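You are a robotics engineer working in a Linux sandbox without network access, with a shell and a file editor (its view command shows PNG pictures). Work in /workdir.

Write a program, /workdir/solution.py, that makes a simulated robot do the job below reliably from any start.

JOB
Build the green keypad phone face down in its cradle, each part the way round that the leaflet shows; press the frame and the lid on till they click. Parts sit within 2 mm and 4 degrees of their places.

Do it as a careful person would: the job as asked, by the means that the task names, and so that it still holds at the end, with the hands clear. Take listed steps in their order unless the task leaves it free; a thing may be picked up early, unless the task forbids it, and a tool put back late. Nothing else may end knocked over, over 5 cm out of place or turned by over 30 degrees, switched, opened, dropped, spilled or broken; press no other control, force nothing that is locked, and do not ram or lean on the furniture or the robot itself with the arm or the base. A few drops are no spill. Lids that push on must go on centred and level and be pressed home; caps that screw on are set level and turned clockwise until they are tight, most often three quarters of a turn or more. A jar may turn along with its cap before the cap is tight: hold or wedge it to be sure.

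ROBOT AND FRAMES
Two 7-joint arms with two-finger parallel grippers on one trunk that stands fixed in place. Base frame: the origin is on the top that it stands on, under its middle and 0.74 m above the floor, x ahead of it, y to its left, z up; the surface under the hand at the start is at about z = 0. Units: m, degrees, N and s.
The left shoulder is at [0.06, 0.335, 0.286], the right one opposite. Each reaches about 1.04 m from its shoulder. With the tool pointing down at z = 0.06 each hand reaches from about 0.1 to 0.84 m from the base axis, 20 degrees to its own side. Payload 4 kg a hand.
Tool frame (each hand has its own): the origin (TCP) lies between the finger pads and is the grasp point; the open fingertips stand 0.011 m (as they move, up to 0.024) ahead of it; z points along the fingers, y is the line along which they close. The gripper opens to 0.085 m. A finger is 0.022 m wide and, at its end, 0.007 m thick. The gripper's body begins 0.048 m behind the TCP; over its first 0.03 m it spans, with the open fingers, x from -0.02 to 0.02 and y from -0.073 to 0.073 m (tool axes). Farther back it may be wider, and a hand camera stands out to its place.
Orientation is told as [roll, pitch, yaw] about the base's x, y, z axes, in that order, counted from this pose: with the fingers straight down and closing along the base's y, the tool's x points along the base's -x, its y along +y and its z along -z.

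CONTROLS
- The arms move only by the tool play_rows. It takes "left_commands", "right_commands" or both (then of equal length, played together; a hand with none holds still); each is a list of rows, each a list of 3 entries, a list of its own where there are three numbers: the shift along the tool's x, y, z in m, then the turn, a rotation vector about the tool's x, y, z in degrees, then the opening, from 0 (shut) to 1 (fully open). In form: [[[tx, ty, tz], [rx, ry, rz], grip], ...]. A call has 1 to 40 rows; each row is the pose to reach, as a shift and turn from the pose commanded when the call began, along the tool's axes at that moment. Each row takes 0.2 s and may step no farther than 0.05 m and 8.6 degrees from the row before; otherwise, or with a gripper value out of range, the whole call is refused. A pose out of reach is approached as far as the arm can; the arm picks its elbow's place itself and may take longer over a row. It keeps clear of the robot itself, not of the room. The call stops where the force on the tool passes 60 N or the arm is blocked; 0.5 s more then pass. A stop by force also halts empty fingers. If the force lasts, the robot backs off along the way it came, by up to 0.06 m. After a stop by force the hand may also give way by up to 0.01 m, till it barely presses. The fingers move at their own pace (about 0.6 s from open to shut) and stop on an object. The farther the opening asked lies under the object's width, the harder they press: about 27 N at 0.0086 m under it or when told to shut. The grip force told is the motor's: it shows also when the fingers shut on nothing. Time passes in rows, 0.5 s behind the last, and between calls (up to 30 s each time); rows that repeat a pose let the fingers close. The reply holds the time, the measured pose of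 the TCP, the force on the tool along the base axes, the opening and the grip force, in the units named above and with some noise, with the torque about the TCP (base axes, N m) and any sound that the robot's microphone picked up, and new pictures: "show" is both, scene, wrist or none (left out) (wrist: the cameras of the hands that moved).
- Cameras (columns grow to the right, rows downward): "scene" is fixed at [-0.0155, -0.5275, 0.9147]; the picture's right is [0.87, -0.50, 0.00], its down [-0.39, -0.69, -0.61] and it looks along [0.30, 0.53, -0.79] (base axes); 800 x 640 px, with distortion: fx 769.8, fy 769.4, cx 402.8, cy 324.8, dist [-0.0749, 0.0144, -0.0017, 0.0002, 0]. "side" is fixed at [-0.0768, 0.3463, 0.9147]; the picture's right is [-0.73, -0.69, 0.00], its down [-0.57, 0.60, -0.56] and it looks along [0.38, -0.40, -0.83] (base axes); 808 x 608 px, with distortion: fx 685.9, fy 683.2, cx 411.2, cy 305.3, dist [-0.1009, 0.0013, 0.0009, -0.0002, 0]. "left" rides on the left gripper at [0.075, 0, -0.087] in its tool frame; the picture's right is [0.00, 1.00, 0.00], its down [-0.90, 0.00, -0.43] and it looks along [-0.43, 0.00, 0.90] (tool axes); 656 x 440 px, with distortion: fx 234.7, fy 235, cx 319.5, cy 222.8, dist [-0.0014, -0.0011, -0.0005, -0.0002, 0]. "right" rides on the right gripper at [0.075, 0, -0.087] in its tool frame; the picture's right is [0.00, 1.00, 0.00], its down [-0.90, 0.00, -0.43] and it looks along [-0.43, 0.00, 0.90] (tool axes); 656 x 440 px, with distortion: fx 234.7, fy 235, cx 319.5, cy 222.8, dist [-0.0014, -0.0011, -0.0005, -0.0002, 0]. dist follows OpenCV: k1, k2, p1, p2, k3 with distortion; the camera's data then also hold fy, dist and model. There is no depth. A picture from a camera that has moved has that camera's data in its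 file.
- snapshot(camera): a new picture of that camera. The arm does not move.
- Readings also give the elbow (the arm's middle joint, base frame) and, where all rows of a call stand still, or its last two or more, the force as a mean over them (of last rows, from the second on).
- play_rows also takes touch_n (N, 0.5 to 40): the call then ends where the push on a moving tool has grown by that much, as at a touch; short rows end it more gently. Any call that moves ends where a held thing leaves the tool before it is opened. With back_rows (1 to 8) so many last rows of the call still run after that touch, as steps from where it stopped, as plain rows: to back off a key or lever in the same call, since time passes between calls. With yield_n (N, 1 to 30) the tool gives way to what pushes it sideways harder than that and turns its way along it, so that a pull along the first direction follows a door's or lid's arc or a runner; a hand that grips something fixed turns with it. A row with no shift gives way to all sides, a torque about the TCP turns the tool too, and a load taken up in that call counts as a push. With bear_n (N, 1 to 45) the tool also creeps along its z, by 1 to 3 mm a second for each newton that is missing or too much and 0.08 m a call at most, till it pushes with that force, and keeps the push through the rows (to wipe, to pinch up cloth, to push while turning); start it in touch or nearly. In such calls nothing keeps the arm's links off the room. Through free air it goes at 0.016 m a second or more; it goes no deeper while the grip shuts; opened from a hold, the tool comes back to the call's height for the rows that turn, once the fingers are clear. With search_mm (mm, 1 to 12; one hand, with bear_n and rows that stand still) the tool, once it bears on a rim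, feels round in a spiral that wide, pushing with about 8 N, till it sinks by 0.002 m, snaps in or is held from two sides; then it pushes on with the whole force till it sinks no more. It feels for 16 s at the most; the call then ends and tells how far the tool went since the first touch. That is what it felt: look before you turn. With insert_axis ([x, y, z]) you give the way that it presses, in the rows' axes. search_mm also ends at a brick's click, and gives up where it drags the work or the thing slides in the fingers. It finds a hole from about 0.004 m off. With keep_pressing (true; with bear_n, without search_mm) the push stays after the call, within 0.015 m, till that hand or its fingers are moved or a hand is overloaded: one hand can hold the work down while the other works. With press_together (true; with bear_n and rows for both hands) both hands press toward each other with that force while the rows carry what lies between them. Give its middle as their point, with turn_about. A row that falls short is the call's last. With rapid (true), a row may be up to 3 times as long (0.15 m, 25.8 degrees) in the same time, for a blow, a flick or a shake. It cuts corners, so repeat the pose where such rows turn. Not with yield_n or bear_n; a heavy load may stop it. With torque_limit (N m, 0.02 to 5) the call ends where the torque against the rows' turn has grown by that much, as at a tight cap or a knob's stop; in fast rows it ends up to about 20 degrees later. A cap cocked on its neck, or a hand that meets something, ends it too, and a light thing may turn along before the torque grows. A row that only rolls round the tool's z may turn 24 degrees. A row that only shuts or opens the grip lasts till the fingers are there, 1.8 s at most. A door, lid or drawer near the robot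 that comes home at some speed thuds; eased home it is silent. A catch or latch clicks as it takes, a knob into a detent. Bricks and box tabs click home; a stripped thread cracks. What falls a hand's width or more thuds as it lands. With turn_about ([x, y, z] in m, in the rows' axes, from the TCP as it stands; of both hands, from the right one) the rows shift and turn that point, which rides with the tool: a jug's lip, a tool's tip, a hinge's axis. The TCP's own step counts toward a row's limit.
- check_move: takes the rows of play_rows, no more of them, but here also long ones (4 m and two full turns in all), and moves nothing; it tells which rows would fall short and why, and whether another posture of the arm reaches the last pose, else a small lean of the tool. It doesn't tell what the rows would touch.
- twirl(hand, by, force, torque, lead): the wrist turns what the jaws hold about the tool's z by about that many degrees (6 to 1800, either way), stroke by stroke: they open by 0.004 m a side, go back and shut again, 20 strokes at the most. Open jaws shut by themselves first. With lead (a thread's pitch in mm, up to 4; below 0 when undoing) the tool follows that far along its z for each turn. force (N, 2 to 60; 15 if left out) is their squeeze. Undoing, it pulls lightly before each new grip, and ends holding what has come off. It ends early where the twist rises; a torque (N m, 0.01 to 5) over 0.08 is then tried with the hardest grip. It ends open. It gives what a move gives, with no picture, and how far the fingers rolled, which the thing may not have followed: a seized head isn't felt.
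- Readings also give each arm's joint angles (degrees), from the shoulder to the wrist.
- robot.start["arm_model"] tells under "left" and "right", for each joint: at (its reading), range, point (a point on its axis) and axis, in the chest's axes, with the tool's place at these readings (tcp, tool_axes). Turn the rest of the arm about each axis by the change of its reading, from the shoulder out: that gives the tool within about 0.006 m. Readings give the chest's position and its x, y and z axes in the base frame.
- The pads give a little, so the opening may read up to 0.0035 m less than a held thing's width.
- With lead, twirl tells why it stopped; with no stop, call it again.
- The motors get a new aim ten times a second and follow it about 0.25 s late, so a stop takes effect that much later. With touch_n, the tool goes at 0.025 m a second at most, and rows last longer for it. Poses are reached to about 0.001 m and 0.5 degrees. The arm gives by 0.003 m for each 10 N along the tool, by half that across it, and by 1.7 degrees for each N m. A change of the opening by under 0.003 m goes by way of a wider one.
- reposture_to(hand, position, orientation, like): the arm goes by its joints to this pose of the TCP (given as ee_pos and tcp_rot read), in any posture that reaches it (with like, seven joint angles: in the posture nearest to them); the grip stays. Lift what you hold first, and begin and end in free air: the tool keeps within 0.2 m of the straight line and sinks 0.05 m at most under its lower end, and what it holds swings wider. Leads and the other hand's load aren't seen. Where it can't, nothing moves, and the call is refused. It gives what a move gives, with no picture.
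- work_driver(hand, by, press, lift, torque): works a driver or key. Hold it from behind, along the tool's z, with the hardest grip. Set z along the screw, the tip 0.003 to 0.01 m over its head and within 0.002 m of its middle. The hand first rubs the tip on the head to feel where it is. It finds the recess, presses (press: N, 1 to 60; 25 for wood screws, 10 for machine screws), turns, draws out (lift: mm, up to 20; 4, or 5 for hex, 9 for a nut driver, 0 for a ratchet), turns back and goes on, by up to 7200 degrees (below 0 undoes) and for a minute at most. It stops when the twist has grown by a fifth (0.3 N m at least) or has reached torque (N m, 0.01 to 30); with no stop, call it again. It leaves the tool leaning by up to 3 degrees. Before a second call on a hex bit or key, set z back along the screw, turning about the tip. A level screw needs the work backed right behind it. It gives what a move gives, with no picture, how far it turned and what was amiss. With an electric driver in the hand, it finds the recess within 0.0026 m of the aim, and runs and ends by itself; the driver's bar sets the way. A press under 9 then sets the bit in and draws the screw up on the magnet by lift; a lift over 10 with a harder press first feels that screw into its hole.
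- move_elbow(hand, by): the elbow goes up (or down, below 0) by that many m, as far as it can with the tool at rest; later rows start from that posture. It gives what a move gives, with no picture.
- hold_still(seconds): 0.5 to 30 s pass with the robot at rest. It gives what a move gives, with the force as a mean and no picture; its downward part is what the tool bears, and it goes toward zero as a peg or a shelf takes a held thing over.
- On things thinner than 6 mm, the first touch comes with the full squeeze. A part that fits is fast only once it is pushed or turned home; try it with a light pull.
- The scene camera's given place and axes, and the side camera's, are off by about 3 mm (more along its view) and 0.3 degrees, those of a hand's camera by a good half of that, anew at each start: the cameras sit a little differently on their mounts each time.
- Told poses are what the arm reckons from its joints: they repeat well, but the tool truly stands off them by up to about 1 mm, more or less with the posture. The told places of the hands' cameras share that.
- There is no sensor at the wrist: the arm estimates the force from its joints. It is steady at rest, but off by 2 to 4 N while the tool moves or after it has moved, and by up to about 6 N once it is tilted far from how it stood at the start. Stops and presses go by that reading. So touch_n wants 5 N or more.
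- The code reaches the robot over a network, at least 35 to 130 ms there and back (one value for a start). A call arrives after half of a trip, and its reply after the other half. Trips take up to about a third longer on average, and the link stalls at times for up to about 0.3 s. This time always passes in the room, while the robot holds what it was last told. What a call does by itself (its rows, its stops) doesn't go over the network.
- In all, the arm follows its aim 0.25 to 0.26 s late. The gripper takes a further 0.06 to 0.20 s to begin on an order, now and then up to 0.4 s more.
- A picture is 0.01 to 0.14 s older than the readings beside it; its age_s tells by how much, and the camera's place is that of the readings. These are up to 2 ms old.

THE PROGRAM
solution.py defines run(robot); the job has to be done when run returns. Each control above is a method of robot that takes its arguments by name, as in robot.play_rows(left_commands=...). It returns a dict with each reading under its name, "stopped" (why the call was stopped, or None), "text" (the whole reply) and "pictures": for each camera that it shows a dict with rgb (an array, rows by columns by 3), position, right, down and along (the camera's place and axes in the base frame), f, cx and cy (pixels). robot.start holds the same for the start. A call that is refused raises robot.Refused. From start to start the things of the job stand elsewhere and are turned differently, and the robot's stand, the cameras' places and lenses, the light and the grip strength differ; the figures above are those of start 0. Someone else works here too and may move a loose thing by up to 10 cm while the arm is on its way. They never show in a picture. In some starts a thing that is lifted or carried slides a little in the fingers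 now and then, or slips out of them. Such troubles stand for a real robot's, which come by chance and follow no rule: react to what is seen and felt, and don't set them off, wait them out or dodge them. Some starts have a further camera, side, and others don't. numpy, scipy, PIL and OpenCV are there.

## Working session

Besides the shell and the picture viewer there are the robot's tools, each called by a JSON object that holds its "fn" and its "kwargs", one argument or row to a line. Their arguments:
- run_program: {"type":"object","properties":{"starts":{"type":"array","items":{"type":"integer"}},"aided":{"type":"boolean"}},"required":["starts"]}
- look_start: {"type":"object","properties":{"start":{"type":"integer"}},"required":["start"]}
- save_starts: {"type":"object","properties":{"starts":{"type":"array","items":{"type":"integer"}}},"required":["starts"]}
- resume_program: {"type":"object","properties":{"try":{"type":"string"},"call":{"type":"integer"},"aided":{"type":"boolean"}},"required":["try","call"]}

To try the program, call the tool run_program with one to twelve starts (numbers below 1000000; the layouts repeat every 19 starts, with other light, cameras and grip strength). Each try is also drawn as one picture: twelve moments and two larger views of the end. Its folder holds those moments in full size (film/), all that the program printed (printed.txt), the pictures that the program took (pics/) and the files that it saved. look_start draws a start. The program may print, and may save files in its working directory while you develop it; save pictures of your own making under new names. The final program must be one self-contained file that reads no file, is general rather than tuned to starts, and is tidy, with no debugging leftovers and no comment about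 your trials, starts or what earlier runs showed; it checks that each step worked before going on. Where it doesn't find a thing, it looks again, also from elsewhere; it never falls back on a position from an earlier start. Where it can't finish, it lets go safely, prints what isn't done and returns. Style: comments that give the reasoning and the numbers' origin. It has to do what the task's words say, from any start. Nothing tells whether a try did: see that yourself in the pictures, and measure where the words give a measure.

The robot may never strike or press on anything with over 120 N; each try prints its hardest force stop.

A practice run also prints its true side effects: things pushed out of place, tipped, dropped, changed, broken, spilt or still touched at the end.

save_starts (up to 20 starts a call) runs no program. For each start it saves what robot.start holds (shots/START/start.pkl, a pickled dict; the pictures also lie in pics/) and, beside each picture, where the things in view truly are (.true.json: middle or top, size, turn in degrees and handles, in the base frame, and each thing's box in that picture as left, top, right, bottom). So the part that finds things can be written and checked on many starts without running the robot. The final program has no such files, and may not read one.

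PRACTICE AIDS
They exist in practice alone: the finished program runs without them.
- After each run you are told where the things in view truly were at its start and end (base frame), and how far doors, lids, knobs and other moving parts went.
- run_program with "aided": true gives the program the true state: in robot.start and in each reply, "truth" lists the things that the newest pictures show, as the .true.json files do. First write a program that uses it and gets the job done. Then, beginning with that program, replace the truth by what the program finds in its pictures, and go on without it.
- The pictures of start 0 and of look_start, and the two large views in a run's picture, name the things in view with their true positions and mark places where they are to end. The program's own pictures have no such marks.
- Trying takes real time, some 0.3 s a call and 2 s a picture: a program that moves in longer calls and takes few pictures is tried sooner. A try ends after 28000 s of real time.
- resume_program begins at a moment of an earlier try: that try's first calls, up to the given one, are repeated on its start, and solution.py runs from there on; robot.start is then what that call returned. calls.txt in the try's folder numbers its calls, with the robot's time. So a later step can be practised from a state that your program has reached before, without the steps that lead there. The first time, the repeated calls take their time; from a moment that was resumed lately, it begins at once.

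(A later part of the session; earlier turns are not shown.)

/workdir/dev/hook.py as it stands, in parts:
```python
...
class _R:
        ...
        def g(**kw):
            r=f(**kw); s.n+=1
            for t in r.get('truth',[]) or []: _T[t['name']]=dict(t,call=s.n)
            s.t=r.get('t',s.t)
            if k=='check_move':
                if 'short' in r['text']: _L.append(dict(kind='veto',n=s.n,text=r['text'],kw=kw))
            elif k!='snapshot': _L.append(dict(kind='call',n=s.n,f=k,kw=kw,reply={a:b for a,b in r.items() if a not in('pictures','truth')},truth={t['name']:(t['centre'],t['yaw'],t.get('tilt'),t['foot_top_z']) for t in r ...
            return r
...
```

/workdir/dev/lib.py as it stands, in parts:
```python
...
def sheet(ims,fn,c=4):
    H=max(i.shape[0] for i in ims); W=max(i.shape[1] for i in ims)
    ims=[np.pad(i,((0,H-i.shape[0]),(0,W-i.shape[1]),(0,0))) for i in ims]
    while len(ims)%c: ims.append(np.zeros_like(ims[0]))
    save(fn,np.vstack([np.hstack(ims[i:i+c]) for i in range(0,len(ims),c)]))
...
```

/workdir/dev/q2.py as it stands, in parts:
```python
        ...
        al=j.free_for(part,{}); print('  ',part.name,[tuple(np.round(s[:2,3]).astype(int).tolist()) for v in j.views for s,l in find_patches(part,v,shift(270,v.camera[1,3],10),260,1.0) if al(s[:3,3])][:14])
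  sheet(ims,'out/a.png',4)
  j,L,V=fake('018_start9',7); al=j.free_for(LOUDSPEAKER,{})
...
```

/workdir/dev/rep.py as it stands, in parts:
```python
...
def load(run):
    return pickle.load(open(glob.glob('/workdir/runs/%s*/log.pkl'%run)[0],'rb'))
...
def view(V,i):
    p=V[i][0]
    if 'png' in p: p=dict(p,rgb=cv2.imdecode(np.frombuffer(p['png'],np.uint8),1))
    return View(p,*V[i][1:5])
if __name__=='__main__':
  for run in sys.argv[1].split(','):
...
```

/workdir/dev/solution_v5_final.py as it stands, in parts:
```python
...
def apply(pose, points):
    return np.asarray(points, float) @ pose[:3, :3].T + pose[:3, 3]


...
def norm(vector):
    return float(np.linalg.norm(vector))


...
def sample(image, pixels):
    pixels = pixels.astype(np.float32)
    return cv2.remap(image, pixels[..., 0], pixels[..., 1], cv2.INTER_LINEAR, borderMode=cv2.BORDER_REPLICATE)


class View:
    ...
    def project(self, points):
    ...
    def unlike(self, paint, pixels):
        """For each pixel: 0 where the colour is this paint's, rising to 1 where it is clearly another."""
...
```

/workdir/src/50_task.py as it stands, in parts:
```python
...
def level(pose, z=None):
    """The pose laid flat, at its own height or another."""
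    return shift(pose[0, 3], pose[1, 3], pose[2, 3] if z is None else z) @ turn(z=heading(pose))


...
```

{"fn": "run_program", "kwargs": {
  "starts": [700,701,702,703,704,705],
  "aided": true
}}

```text
start 700: the program ran to its end; ended at 142 s after 125 calls; force stops 0; side effects: none; picture: runs/045_start700/film.png
truly, at the start (base frame, m): front shell middle [0.356, 0.241, 0.019], turned -103.0 degrees; rubber keypad middle [0.235, 0.269, 0.017], turned -103.0 degrees; small display middle [0.213, 0.177, 0.017], turned -103.0 degrees; earpiece middle [0.2, -0.183, 0.017], turned -100.0 degrees; logic board middle [0.335, 0.149, 0.017], turned -103.0 degrees; round loudspeaker middle [0.244, -0.191, 0.018], turned -100.0 degrees; square camera middle [0.235, -0.246, 0.018], turned -100.0 degrees; vibration motor middle [0.191, -0.238, 0.018], turned -100.0 degrees; slim battery middle [0.23, -0.125, 0.018], turned -100.0 degrees; middle frame middle [0.366, -0.148, 0.014], turned -71.0 degrees; battery lid middle [0.336, -0.345, 0.009], turned -64.0 degrees; keypad phone leaflet middle [0.563, 0.072, 0.133], turned -92.0 degrees; rear parts board middle [0.299, -0.196, 0.008], turned -100.0 degrees; front parts board middle [0.302, 0.205, 0.008], turned -103.0 degrees
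truly, at the end (base frame, m): front shell middle [0.3, 0.03, 0.016], turned -90.0 degrees; rubber keypad middle [0.235, 0.269, 0.017], turned -103.0 degrees; small display middle [0.213, 0.177, 0.017], turned -103.0 degrees; earpiece middle [0.345, 0.025, 0.017], turned -174.0 degrees; logic board middle [0.335, 0.149, 0.017], turned -103.0 degrees; round loudspeaker middle [0.244, -0.191, 0.018], turned -100.0 degrees; square camera middle [0.235, -0.246, 0.018], turned -100.0 degrees; vibration motor middle [0.191, -0.238, 0.018], turned -100.0 degrees; slim battery middle [0.23, -0.125, 0.018], turned -100.0 degrees; middle frame middle [0.366, -0.148, 0.014], turned -71.0 degrees; battery lid middle [0.336, -0.345, 0.009], turned -64.0 degrees; rear parts board middle [0.299, -0.196, 0.008], turned -100.0 degrees; pink phone body middle [0.19, -0.665, 0.019], turned -90.0 degrees; black rubber pad middle [0.09, -0.665, 0.018], turned -90.0 degrees; phone parts board middle [0.19, -0.665, 0.008], turned -90.0 degrees; keypad phone leaflet middle [0.563, 0.072, 0.133], turned -92.0 degrees
lies [-5. 10.  3.] -174.0 167 [0.014, 0.021]
    [0.345, 0.025, 0.017] -174.0 167 [0.014, 0.021]
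Trying again: the earpiece is not to be found.
STOP
        ~~~~~~~~~~~~~^^^^^^
  File "solution.py", line 1334, in approach
    raise Trouble(f"the {part.name} is not to be found")
<run_path>.Trouble: the earpiece is not to be found

During handling of the above exception, another exception occurred:

Traceback (most recent call last):
  File "solution.py", line 1761, in run
    try: _run(_rob)
         ~~~~^^^^^^
  File "solution.py", line 1687, in run
    job.assemble()
    ~~~~~~~~~~~~^^
  File "solution.py", line 1717, in _a
    try: job.install(STEPS[1]); break
         ~~~~~~~~~~~^^^^^^^^^^
  File "solution.py", line 1674, in install
    self.recover(trouble)
    ~~~~~~~~~~~~^^^^^^^^^
  File "solution.py", line 1724, in _r
    if 'not to be found' in str(trouble) or _rob.n>520: print('STOP'); raise SystemError('stop')
                                                                       ^^^^^^^^^^^^^^^^^^^^^^^^^
SystemError: stop

calls 125 t 142.3 MB 309

start 701: the program ran to its end; ended at 150 s after 134 calls; force stops 0; side effects: none; picture: runs/045_start701/film.png
truly, at the start (base frame, m): front shell middle [0.303, 0.298, 0.019], turned -97.0 degrees; rubber keypad middle [0.179, 0.313, 0.017], turned -97.0 degrees; small display middle [0.168, 0.22, 0.017], turned -97.0 degrees; earpiece middle [0.162, -0.056, 0.017], turned -102.0 degrees; logic board middle [0.292, 0.205, 0.017], turned -97.0 degrees; round loudspeaker middle [0.206, -0.066, 0.018], turned -102.0 degrees; square camera middle [0.194, -0.121, 0.018], turned -102.0 degrees; vibration motor middle [0.15, -0.111, 0.018], turned -102.0 degrees; slim battery middle [0.195, 0.0, 0.018], turned -102.0 degrees; middle frame middle [0.289, -0.062, 0.014], turned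 -21.0 degrees; battery lid middle [0.278, -0.295, 0.004], turned 97.0 degrees; keypad phone leaflet middle [0.594, 0.16, 0.133], turned -84.0 degrees; camera leaflet middle [0.609, 0.7, 0.133], turned -90.0 degrees; red scrap tray middle [0.31, 0.545, 0.011], turned -90.0 degrees; rear parts board middle [0.261, -0.074, 0.008], turned -102.0 degrees; camera bracket middle [0.397, 0.7, 0.024], turned -90.0 degrees
truly, at the end (base frame, m): front shell middle [0.35, 0.08, 0.016], turned -90.0 degrees; rubber keypad middle [0.179, 0.313, 0.017], turned -97.0 degrees; small display middle [0.168, 0.22, 0.017], turned -97.0 degrees; earpiece middle [0.395, 0.075, 0.017], turned -103.0 degrees; logic board middle [0.292, 0.205, 0.017], turned -97.0 degrees; round loudspeaker middle [0.206, -0.066, 0.018], turned -102.0 degrees; square camera middle [0.194, -0.121, 0.018], turned -102.0 degrees; vibration motor middle [0.15, -0.111, 0.018], turned -102.0 degrees; slim battery middle [0.195, 0.0, 0.018], turned -102.0 degrees; middle frame middle [0.289, -0.062, 0.014], turned -21.0 degrees; battery lid middle [0.278, -0.295, 0.004], turned 97.0 degrees; rear parts board middle [0.261, -0.074, 0.008], turned -102.0 degrees; keypad phone leaflet middle [0.594, 0.16, 0.133], turned -84.0 degrees; orange phone cover middle [0.35, 0.7, 0.031], turned -90.0 degrees; camera rest middle [0.3, 0.84, 0.008], turned -90.0 degrees; front parts board middle [0.253, 0.257, 0.008], turned -97.0 degrees
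lies [-5. 10.  3.] -103.0 161 [0.013, 0.021]
    [0.395, 0.075, 0.017] -103.0 161 [0.013, 0.021]
Trying again: the earpiece is not to be found.
STOP
        ~~~~~~~~~~~~~^^^^^^
  File "solution.py", line 1334, in approach
    raise Trouble(f"the {part.name} is not to be found")
<run_path>.Trouble: the earpiece is not to be found

During handling of the above exception, another exception occurred:

Traceback (most recent call last):
  File "solution.py", line 1761, in run
    try: _run(_rob)
         ~~~~^^^^^^
  File "solution.py", line 1687, in run
    job.assemble()
    ~~~~~~~~~~~~^^
  File "solution.py", line 1717, in _a
    try: job.install(STEPS[1]); break
         ~~~~~~~~~~~^^^^^^^^^^
  File "solution.py", line 1674, in install
    self.recover(trouble)
    ~~~~~~~~~~~~^^^^^^^^^
  File "solution.py", line 1724, in _r
    if 'not to be found' in str(trouble) or _rob.n>520: print('STOP'); raise SystemError('stop')
                                                                       ^^^^^^^^^^^^^^^^^^^^^^^^^
SystemError: stop

calls 134 t 149.6 MB 308

start 702: the program ran to its end; ended at 477 s after 361 calls; force stops 0; side effects: none; picture: runs/045_start702/film.png
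truly, at the start (base frame, m): front shell middle [0.268, 0.155, 0.019], turned -115.0 degrees; rubber keypad middle [0.154, 0.207, 0.017], turned -115.0 degrees; small display middle [0.115, 0.121, 0.017], turned -115.0 degrees; earpiece middle [0.215, -0.212, 0.017], turned -98.0 degrees; logic board middle [0.229, 0.07, 0.017], turned -115.0 degrees; round loudspeaker middle [0.26, -0.218, 0.018], turned -98.0 degrees; square camera middle [0.252, -0.274, 0.018], turned -98.0 degrees; vibration motor middle [0.208, -0.268, 0.018], turned -98.0 degrees; slim battery middle [0.243, -0.153, 0.018], turned -98.0 degrees; middle frame middle [0.091, -0.125, 0.006], turned -174.0 degrees; battery lid middle [0.372, -0.312, 0.012], turned 132.0 degrees; keypad phone leaflet middle [0.567, -0.053, 0.133], turned -91.0 degrees; front parts board middle [0.207, 0.131, 0.008], turned -115.0 degrees; rear parts board middle [0.315, -0.221, 0.008], turned -98.0 degrees
truly, at the end (base frame, m): front shell middle [0.3, -0.07, 0.016], turned -90.0 degrees; rubber keypad middle [0.154, 0.207, 0.017], turned -115.0 degrees; small display middle [0.115, 0.121, 0.017], turned -115.0 degrees; earpiece middle [0.355, -0.07, 0.015], turned -90.0 degrees; logic board middle [0.229, 0.07, 0.017], turned -115.0 degrees; round loudspeaker middle [0.26, -0.218, 0.018], turned -98.0 degrees; square camera middle [0.252, -0.274, 0.018], turned -98.0 degrees; vibration motor middle [0.208, -0.268, 0.018], turned -98.0 degrees; slim battery middle [0.243, -0.153, 0.018], turned -98.0 degrees; middle frame middle [0.091, -0.125, 0.006], turned -174.0 degrees; battery lid middle [0.372, -0.312, 0.012], turned 132.0 degrees; rear parts board middle [0.315, -0.221, 0.008], turned -98.0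 degrees; pink phone body middle [0.19, -0.765, 0.019], turned -90.0 degrees; black rubber pad middle [0.09, -0.765, 0.018], turned -90.0 degrees; phone parts board middle [0.19, -0.765, 0.008], turned -90.0 degrees; keypad phone leaflet middle [0.567, -0.053, 0.133], turned -91.0 degrees
lies [6. 0. 4.] -84.0 90 [0.014, 0.023]
The earpiece does not lie face up.
    [0.356, -0.064, 0.018] -84.0 90 [0.013, 0.022]
Trying again: the fingers missed the tumbled earpiece.
The earpiece does not lie face up.
    [0.354, -0.061, 0.018] -88.0 91 [0.013, 0.022]
Trying again: the fingers missed the tumbled earpiece.
The earpiece does not lie face up.
    [0.354, -0.061, 0.018] -89.0 90 [0.013, 0.022]
Trying again: the fingers missed the tumbled earpiece.
The earpiece does not lie face up.
The earpiece does not lie face up.
picked up again
lies [-5.  6.  5.] -57.0 6 [0.015, 0.02]
    [0.351, -0.074, 0.02] -55.0 55 [0.014, 0.025]
Trying again: the fingers closed to 6.0 mm on the earpiece.
END [0.355, -0.07, 0.015] -90.0 0 [0.014, 0.017]
The phone is built; the frame and the lid have clicked.
calls 361 t 476.6 MB 309

start 703: the program ran to its end; ended at 140 s after 122 calls; force stops 0; side effects: none; picture: runs/045_start703/film.png
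truly, at the start (base frame, m): front shell middle [0.342, 0.24, 0.019], turned -83.0 degrees; rubber keypad middle [0.218, 0.224, 0.017], turned -83.0 degrees; small display middle [0.23, 0.13, 0.017], turned -83.0 degrees; earpiece middle [0.262, -0.206, 0.017], turned -93.0 degrees; logic board middle [0.354, 0.146, 0.017], turned -83.0 degrees; round loudspeaker middle [0.307, -0.208, 0.018], turned -93.0 degrees; square camera middle [0.303, -0.264, 0.018], turned -93.0 degrees; vibration motor middle [0.259, -0.262, 0.018], turned -93.0 degrees; slim battery middle [0.286, -0.145, 0.018], turned -93.0 degrees; middle frame middle [0.179, -0.001, 0.006], turned -51.0 degrees; battery lid middle [0.428, -0.349, 0.009], turned -139.0 degrees; rear parts board middle [0.362, -0.208, 0.008], turned -93.0 degrees; front parts board middle [0.303, 0.187, 0.008], turned -83.0 degrees; keypad phone leaflet middle [0.611, 0.026, 0.133], turned -90.0 degrees
truly, at the end (base frame, m): front shell middle [0.35, -0.02, 0.016], turned -90.0 degrees; rubber keypad middle [0.218, 0.224, 0.017], turned -83.0 degrees; small display middle [0.23, 0.13, 0.017], turned -83.0 degrees; earpiece middle [0.378, -0.011, 0.015], turned -88.0 degrees; logic board middle [0.354, 0.146, 0.017], turned -83.0 degrees; round loudspeaker middle [0.307, -0.208, 0.018], turned -93.0 degrees; square camera middle [0.303, -0.264, 0.018], turned -93.0 degrees; vibration motor middle [0.259, -0.262, 0.018], turned -93.0 degrees; slim battery middle [0.286, -0.145, 0.018], turned -93.0 degrees; middle frame middle [0.179, -0.001, 0.006], turned -51.0 degrees; battery lid middle [0.428, -0.349, 0.009], turned -139.0 degrees; rear parts board middle [0.362, -0.208, 0.008], turned -93.0 degrees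; black rubber pad middle [0.14, -0.715, 0.018], turned -90.0 degrees; pink phone body middle [0.24, -0.715, 0.019], turned -90.0 degrees; phone parts board middle [0.24, -0.715, 0.008], turned -90.0 degrees; keypad phone leaflet middle [0.611, 0.026, 0.133], turned -90.0 degrees
lies [ 9. 27.  1.] -88.0 0 [0.014, 0.017]
    [0.378, -0.011, 0.015] -88.0 0 [0.014, 0.017]
Trying again: the earpiece is not to be found.
STOP
        ~~~~~~~~~~~~~^^^^^^
  File "solution.py", line 1334, in approach
    raise Trouble(f"the {part.name} is not to be found")
<run_path>.Trouble: the earpiece is not to be found

During handling of the above exception, another exception occurred:

Traceback (most recent call last):
  File "solution.py", line 1761, in run
    try: _run(_rob)
         ~~~~^^^^^^
  File "solution.py", line 1687, in run
    job.assemble()
    ~~~~~~~~~~~~^^
  File "solution.py", line 1717, in _a
    try: job.install(STEPS[1]); break
         ~~~~~~~~~~~^^^^^^^^^^
  File "solution.py", line 1674, in install
    self.recover(trouble)
    ~~~~~~~~~~~~^^^^^^^^^
  File "solution.py", line 1724, in _r
    if 'not to be found' in str(trouble) or _rob.n>520: print('STOP'); raise SystemError('stop')
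                                                                       ^^^^^^^^^^^^^^^^^^^^^^^^^
SystemError: stop

calls 122 t 139.8 MB 309

start 704: the program ran to its end; ended at 153 s after 135 calls; force stops 0; side effects: none; picture: runs/045_start704/film.png
truly, at the start (base frame, m): front shell middle [0.314, 0.35, 0.019], turned -86.0 degrees; rubber keypad middle [0.189, 0.341, 0.017], turned -86.0 degrees; small display middle [0.196, 0.247, 0.017], turned -86.0 degrees; earpiece middle [0.263, -0.125, 0.017], turned -86.0 degrees; logic board middle [0.321, 0.256, 0.017], turned -86.0 degrees; round loudspeaker middle [0.308, -0.122, 0.018], turned -86.0 degrees; square camera middle [0.312, -0.178, 0.018], turned -86.0 degrees; vibration motor middle [0.267, -0.181, 0.018], turned -86.0 degrees; slim battery middle [0.278, -0.062, 0.018], turned -86.0 degrees; middle frame middle [0.413, -0.021, 0.014], turned 82.0 degrees; battery lid middle [0.115, -0.149, 0.004], turned 45.0 degrees; keypad phone leaflet middle [0.614, 0.046, 0.133], turned -88.0 degrees; rear parts board middle [0.362, -0.114, 0.008], turned -86.0 degrees; camera leaflet middle [0.609, 0.7, 0.133], turned -90.0 degrees; red scrap tray middle [0.31, 0.545, 0.011], turned -90.0 degrees; camera bracket middle [0.397, 0.7, 0.024], turned -90.0 degrees
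truly, at the end (base frame, m): front shell middle [0.35, 0.08, 0.016], turned -90.0 degrees; rubber keypad middle [0.189, 0.341, 0.017], turned -86.0 degrees; small display middle [0.196, 0.247, 0.017], turned -86.0 degrees; earpiece middle [0.405, 0.08, 0.015], turned -90.0 degrees; logic board middle [0.321, 0.256, 0.017], turned -86.0 degrees; round loudspeaker middle [0.308, -0.122, 0.018], turned -86.0 degrees; square camera middle [0.312, -0.178, 0.018], turned -86.0 degrees; vibration motor middle [0.267, -0.181, 0.018], turned -86.0 degrees; slim battery middle [0.278, -0.062, 0.018], turned -86.0 degrees; middle frame middle [0.413, -0.021, 0.014], turned 82.0 degrees; battery lid middle [0.115, -0.149, 0.004], turned 45.0 degrees; rear parts board middle [0.362, -0.114, 0.008], turned -86.0 degrees; keypad phone leaflet middle [0.614, 0.046, 0.133], turned -88.0 degrees; black rubber pad middle [0.14, -0.615, 0.018], turned -90.0 degrees; pink phone body middle [0.24, -0.615, 0.019], turned -90.0 degrees; phone parts board middle [0.24, -0.615, 0.008], turned -90.0 degrees
lies [-0.  1.  1.] -90.0 0 [0.014, 0.017]
END [0.405, 0.08, 0.015] -90.0 0 [0.014, 0.017]
The phone is built; the frame and the lid have clicked.
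calls 135 t 152.5 MB 308

start 705: the program ran to its end; ended at 232 s after 223 calls; force stops 0; side effects: none; picture: runs/045_start705/film.png
truly, at the start (base frame, m): front shell middle [0.328, 0.336, 0.019], turned -69.0 degrees; rubber keypad middle [0.212, 0.291, 0.017], turned -69.0 degrees; small display middle [0.246, 0.203, 0.017], turned -69.0 degrees; earpiece middle [0.235, -0.17, 0.017], turned -71.0 degrees; logic board middle [0.362, 0.249, 0.017], turned -69.0 degrees; round loudspeaker middle [0.277, -0.156, 0.018], turned -71.0 degrees; square camera middle [0.295, -0.209, 0.018], turned -71.0 degrees; vibration motor middle [0.253, -0.223, 0.018], turned -71.0 degrees; slim battery middle [0.234, -0.105, 0.018], turned -71.0 degrees; middle frame middle [0.173, 0.051, 0.006], turned -94.0 degrees; battery lid middle [0.294, -0.302, 0.009], turned 164.0 degrees; keypad phone leaflet middle [0.618, 0.204, 0.133], turned -91.0 degrees; rear parts board middle [0.328, -0.135, 0.008], turned -71.0 degrees; front parts board middle [0.303, 0.276, 0.008], turned -69.0 degrees; red scrap tray middle [0.31, 0.545, 0.011], turned -90.0 degrees; camera leaflet middle [0.609, 0.7, 0.133], turned -90.0 degrees
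truly, at the end (base frame, m): front shell middle [0.35, 0.08, 0.016], turned -90.0 degrees; rubber keypad middle [0.212, 0.291, 0.017], turned -69.0 degrees; small display middle [0.246, 0.203, 0.017], turned -69.0 degrees; earpiece middle [0.416, 0.087, 0.018], turned 159.0 degrees; logic board middle [0.362, 0.249, 0.017], turned -69.0 degrees; round loudspeaker middle [0.277, -0.156, 0.018], turned -71.0 degrees; square camera middle [0.295, -0.209, 0.018], turned -71.0 degrees; vibration motor middle [0.253, -0.223, 0.018], turned -71.0 degrees; slim battery middle [0.234, -0.105, 0.018], turned -71.0 degrees; middle frame middle [0.173, 0.051, 0.006], turned -94.0 degrees; battery lid middle [0.294, -0.302, 0.009], turned 164.0 degrees; front parts board middle [0.303, 0.276, 0.008], turned -69.0 degrees; black rubber pad middle [0.14, -0.615, 0.018], turned -90.0 degrees; keypad phone leaflet middle [0.618, 0.204, 0.133], turned -91.0 degrees; pink phone body middle [0.24, -0.615, 0.019], turned -90.0 degrees; phone parts board middle [0.24, -0.615, 0.008], turned -90.0 degrees
lies [ -4. -53. -12.] 38.0 0 [0.0, 0.003]
    [0.454, 0.078, 0.002] 38.0 0 [0.0, 0.003]
Trying again: the fingers closed to 6.4 mm on the earpiece.
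picked up again
lies [  8. -10.   4.] 155.0 6 [0.015, 0.021]
    [0.414, 0.087, 0.018] 155.0 6 [0.015, 0.021]
Trying again: the fingers met something on the way down to the earpiece.
    [0.414, 0.087, 0.018] 156.0 0 [0.016, 0.02]
Trying again: the robot refused a move (the rows must be a list of 1 to 40 entries).
While letting go, the part has slipped out of the fingers.
    [0.416, 0.087, 0.018] 159.0 174 [0.015, 0.02]
Trying again: the earpiece is not to be found.
STOP
        ~~~~~~~~~~~~~^^^^^^
  File "solution.py", line 1334, in approach
    raise Trouble(f"the {part.name} is not to be found")
<run_path>.Trouble: the earpiece is not to be found

During handling of the above exception, another exception occurred:

Traceback (most recent call last):
  File "solution.py", line 1761, in run
    try: _run(_rob)
         ~~~~^^^^^^
  File "solution.py", line 1687, in run
    job.assemble()
    ~~~~~~~~~~~~^^
  File "solution.py", line 1717, in _a
    try: job.install(STEPS[1]); break
         ~~~~~~~~~~~^^^^^^^^^^
  File "solution.py", line 1674, in install
    self.recover(trouble)
    ~~~~~~~~~~~~^^^^^^^^^
  File "solution.py", line 1724, in _r
    if 'not to be found' in str(trouble) or _rob.n>520: print('STOP'); raise SystemError('stop')
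                                                                       ^^^^^^^^^^^^^^^^^^^^^^^^^
SystemError: stop

calls 222 t 232.0 MB 308
```

```bash
cd /workdir && for r in 700 701 703 705; do python dev/rep.py 045_start$r earpiece | tail -n +8 | tail -14; done; cat > dev/o1.py <<'E'
from rep import *
def ortho(v,cr,z=16,c=(30,0),W=50,H=35,s=5,gam=0.6):
    xs=np.arange(-W,W,1/s)+c[0]; ys=c[1]-np.arange(-H,H,1/s)
    X,Y=np.meshgrid(xs,ys); P=apply(level(cr,0),np.stack([X,Y,np.full_like(X,z)],-1))
    px=v.project(P); im=np.clip(255*(np.clip(sample(v.image,px),0,255)/255)**gam,0,255).astype(np.uint8)
    return im,px
if __name__=='__main__':
  ims=[]
  for a in sys.argv[1:]:
    r,*ids=a.split(':'); L,V=load(r); cr=[e for e in L if e['kind']=='note'][-1]['cradle']
    for i in ids:
        im,_=ortho(view(V,int(i)),cr); cv2.putText(im,r[-3:]+' '+i,(3,14),0,0.5,(255,255,0),1); ims.append(im)
  sheet(ims,'out/a.png',3)
E
python dev/o1.py 045_start700:-3:-2:-1 045_start701:-3:-2:-1 045_start703:-3:-2:-1 045_start705:-3:-2:-1
```

```text
98 l drop    rpiece 0.00 0.00 [11.9 -8.2 19.1 -0.1 -0.1 81.9] z 14-21 t167
107 l measure rpiece 0.57 0.32 [25.3 15.6 0.2 -0.0 0.0 73.5] z 14-21 t167
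107 l measure rpiece 0.40 0.00 [-106.5 38.9 10.0 0.0 0.0 -13.3] z 14-21 t167
117 l measure rpiece 0.58 0.12 [25.0 17.1 1.5 0.0 -0.0 83.7] z 14-21 t167
117 l measure rpiece 0.41 0.00 [-115.3 42.6 14.0 0.0 0.0 -50.8] z 14-21 t167
120 l outline rpiece 12.80 2.40 [-27.6 -19.3 -1.5 0.0 0.0 -5.8] z 14-21 t167
123 l trouble rpiece 0.00 0.00 [-19.8 54.5 43.8 -120.6 133.5 -0.0] z 14-21 t167
105 r held    rpiece 0.00 1.00 [-0.1 -0.5 -0.2 -0.0 -0.0 -0.1] z 39-42 t1 in tool [-0.0 -0.1 24.0]
109 r drop    rpiece 0.00 0.00 [-0.6 -14.0 15.1 -0.1 -0.0 0.9] z 13-21 t161
117 r measure rpiece 0.56 0.40 [8.4 -23.0 0.4 0.0 -0.0 41.0] z 13-21 t161
117 r measure rpiece 0.38 0.00 [-115.7 36.2 15.0 0.0 0.0 50.3] z 13-21 t161
120 r outline rpiece 20.80 3.20 [-30.9 17.9 -0.2 0.0 0.0 -77.2] z 13-21 t161
129 r measure rpiece 0.56 0.35 [8.2 -23.5 1.1 0.0 -0.0 40.1] z 13-21 t161
129 r measure rpiece 0.39 0.00 [-114.2 32.9 15.0 0.0 0.0 65.3] z 13-21 t161
132 r trouble rpiece 0.00 0.00 [65.9 25.6 46.0 20.3 -178.5 0.4] z 13-21 t161
99 l drop    rpiece 0.00 0.00 [-0.1 -18.6 17.1 -0.4 0.0 -1.2] z 14-17 t0
108 l measure rpiece 0.55 0.36 [-4.5 -39.7 -4.3 -0.0 -0.0 -28.2] z 14-17 t0
108 l measure rpiece 0.27 0.33 [-9.5 4.5 14.9 0.0 -0.0 85.8] z 14-17 t0
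117 l measure rpiece 0.54 0.36 [-0.5 -39.3 0.0 0.0 0.0 -10.5] z 14-17 t0
117 l measure rpiece 0.27 0.40 [1.8 3.7 -3.5 0.0 0.0 84.9] z 14-17 t0
120 l trouble rpiece 0.00 0.00 [84.4 24.1 44.6 3.0 180.0 0.5] z 14-17 t0
171 l measure rpiece 0.17 0.37 [-0.7 -3.8 1.7 -0.0 -0.0 -67.2] z 15-21 t6
171 l measure rpiece 0.12 1.00 [-0.4 -0.3 -0.2 -0.1 -0.0 4.4] z 15-21 t6
179 l measure rpiece 0.18 1.00 [1.1 -0.7 -0.1 -0.1 0.1 2.4] z 15-21 t6
183 l last    rpiece 0.00 1.00 [-1.4 0.8 -0.0 0.1 -0.1 1.9] z 15-21 t6
185 l ground  rpiece 3.08 0.00 [-1.4 0.8 -0.0 0.1 -0.1 1.9] z 15-21 t6
185 l trouble rpiece 0.00 0.00 [2.1 -0.1 27.4 -3.3 180.0 0.0] z 15-21 t6
193 l measure rpiece 0.16 0.99 [0.1 -0.3 0.9 -0.1 0.0 0.6] z 15-21 t6
199 l touch   rpiece 2.65 1.99 [-0.2 -0.8 27.7 0.5 179.9 -0.0] z 16-20 t0
199 l trouble rpiece 0.00 0.00 [-0.2 -0.8 27.7 0.5 179.9 -0.0] z 16-20 t0
208 l measure rpiece 0.52 0.39 [13.2 1.8 -5.1 -0.0 -0.0 -69.4] z 15-20 t174
208 l measure rpiece 0.40 0.00 [-98.9 87.4 9.0 0.0 0.0 -63.4] z 15-20 t174
217 l measure rpiece 0.55 0.52 [-5.1 10.9 -1.1 -0.0 -0.0 -67.7] z 15-20 t174
217 l measure rpiece 0.40 0.00 [-77.0 -56.4 13.0 0.0 0.0 -9.8] z 15-20 t174
220 l trouble rpiece 0.00 0.00 [35.1 -58.9 43.5 103.0 147.6 -0.2] z 15-20 t174
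```

View /workdir/out/a.png

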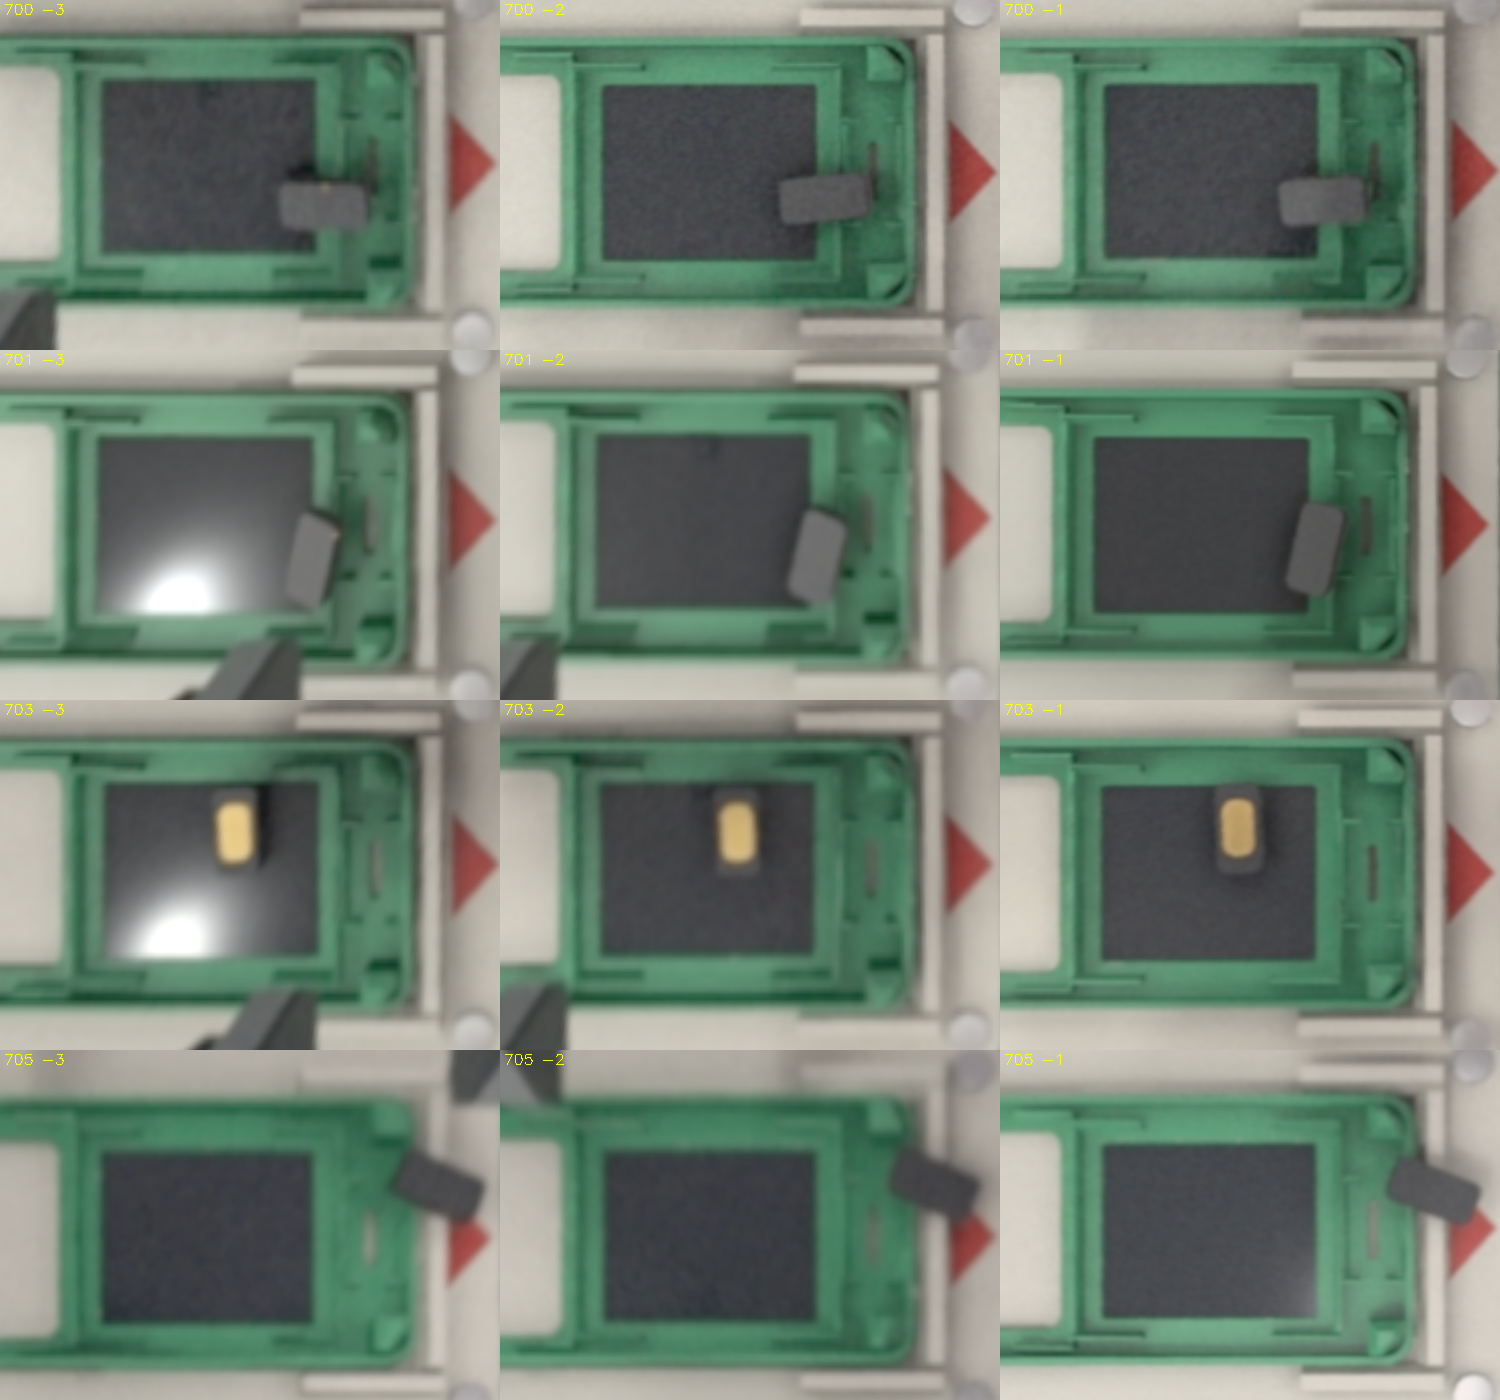

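```bash
cd /workdir && cat > dev/o2.py <<'E'
from o1 import *
ims=[]
cases=[('045_start700',[-1,-2]),('045_start701',[-1,-2]),('045_start705',[-1,-2]),('045_start702',None),('042_start504',None),('042_start502',None)]
for r,ids in cases:
    L,V=load(r); notes=[e for e in L if e['kind']=='note']; cr=[e for e in notes if e['cradle'] is not None][5]['cradle']
    if ids is None:
        if '702' in r: ids=[e['views'][0] for e in notes if e['tag']=='outline'][:2]
        else:
            n0=191 if '504' in r else 424
            # views nearest to straight above the earpiece
            c=[]
            for i,v in enumerate(V):
                t=v[-1].get('earpiece')
                if t and t['call']>n0 and t.get('tilt',0)>80 and len(c)<400:
                    cam=(v[1]@v[3])[:3,3]; c.append((norm(cam-np.array(t['centre'])*1000-[0,0,60]),i))
                    if t['call']>n0+400: break
            ids=[i for _,i in sorted(c)[:2]]
    for i in ids:
        v=view(V,i); im,px=ortho(v,cr,s=4); t=V[i][-1]['earpiece']
        p=v.project(np.array([t['centre']])*1000+[0,0,1]); g=v.project(apply(cr,[(12,8,1.5)]))
        col=np.dstack(v.colour); print(r,i,'ear',sample(col,p[None])[0,0].round(2).tolist(),'glass',sample(col,g[None])[0,0].round(2).tolist(),t['tilt'])
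        u=(255*(1-v.unlike('dark',px))).astype(np.uint8)
        Lm=np.clip((sample(v.colour[0],px)-3.7)*255,0,255).astype(np.uint8)
        cv2.putText(im,r[-3:]+' %d'%i,(3,14),0,0.5,(255,255,0),1)
        ims+=[im,np.dstack([u]*3)]
sheet(ims,'out/a.png',4)
E
python dev/o2.py
```

```text
045_start700 -1 ear [4.260000228881836, -0.0, -0.0] glass [3.9600000381469727, -0.05000000074505806, 0.07000000029802322] 167
045_start700 -2 ear [4.179999828338623, 0.009999999776482582, 0.0] glass [3.940000057220459, -0.019999999552965164, 0.05000000074505806] 167
045_start701 -1 ear [4.139999866485596, 0.0, -0.009999999776482582] glass [3.8399999141693115, -0.009999999776482582, 0.029999999329447746] 161
045_start701 -2 ear [4.440000057220459, 0.0, -0.009999999776482582] glass [3.9700000286102295, 0.0, 0.019999999552965164] 161
045_start705 -1 ear [4.170000076293945, 0.009999999776482582, 0.029999999329447746] glass [3.9700000286102295, -0.029999999329447746, 0.07000000029802322] 174
045_start705 -2 ear [3.880000114440918, 0.009999999776482582, 0.03999999910593033] glass [3.799999952316284, -0.019999999552965164, 0.10000000149011612] 174
045_start702 33 ear [4.050000190734863, -0.019999999552965164, 0.009999999776482582] glass [3.890000104904175, -0.03999999910593033, 0.07000000029802322] 90
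045_start702 34 ear [4.010000228881836, -0.009999999776482582, 0.019999999552965164] glass [3.880000114440918, -0.009999999776482582, 0.05000000074505806] 90
042_start504 106 ear [4.170000076293945, 0.019999999552965164, 0.0] glass [4.130000114440918, -0.0, 0.07999999821186066] 180
042_start504 113 ear [4.46999979019165, 0.009999999776482582, 0.009999999776482582] glass [4.579999923706055, -0.009999999776482582, 0.0] 180
042_start502 141 ear [4.269999980926514, 0.05000000074505806, 0.0] glass [4.920000076293945, 0.05000000074505806, -0.029999999329447746] 90
042_start502 142 ear [4.289999961853027, 0.0, 0.009999999776482582] glass [4.929999828338623, 0.05000000074505806, -0.029999999329447746] 90
```

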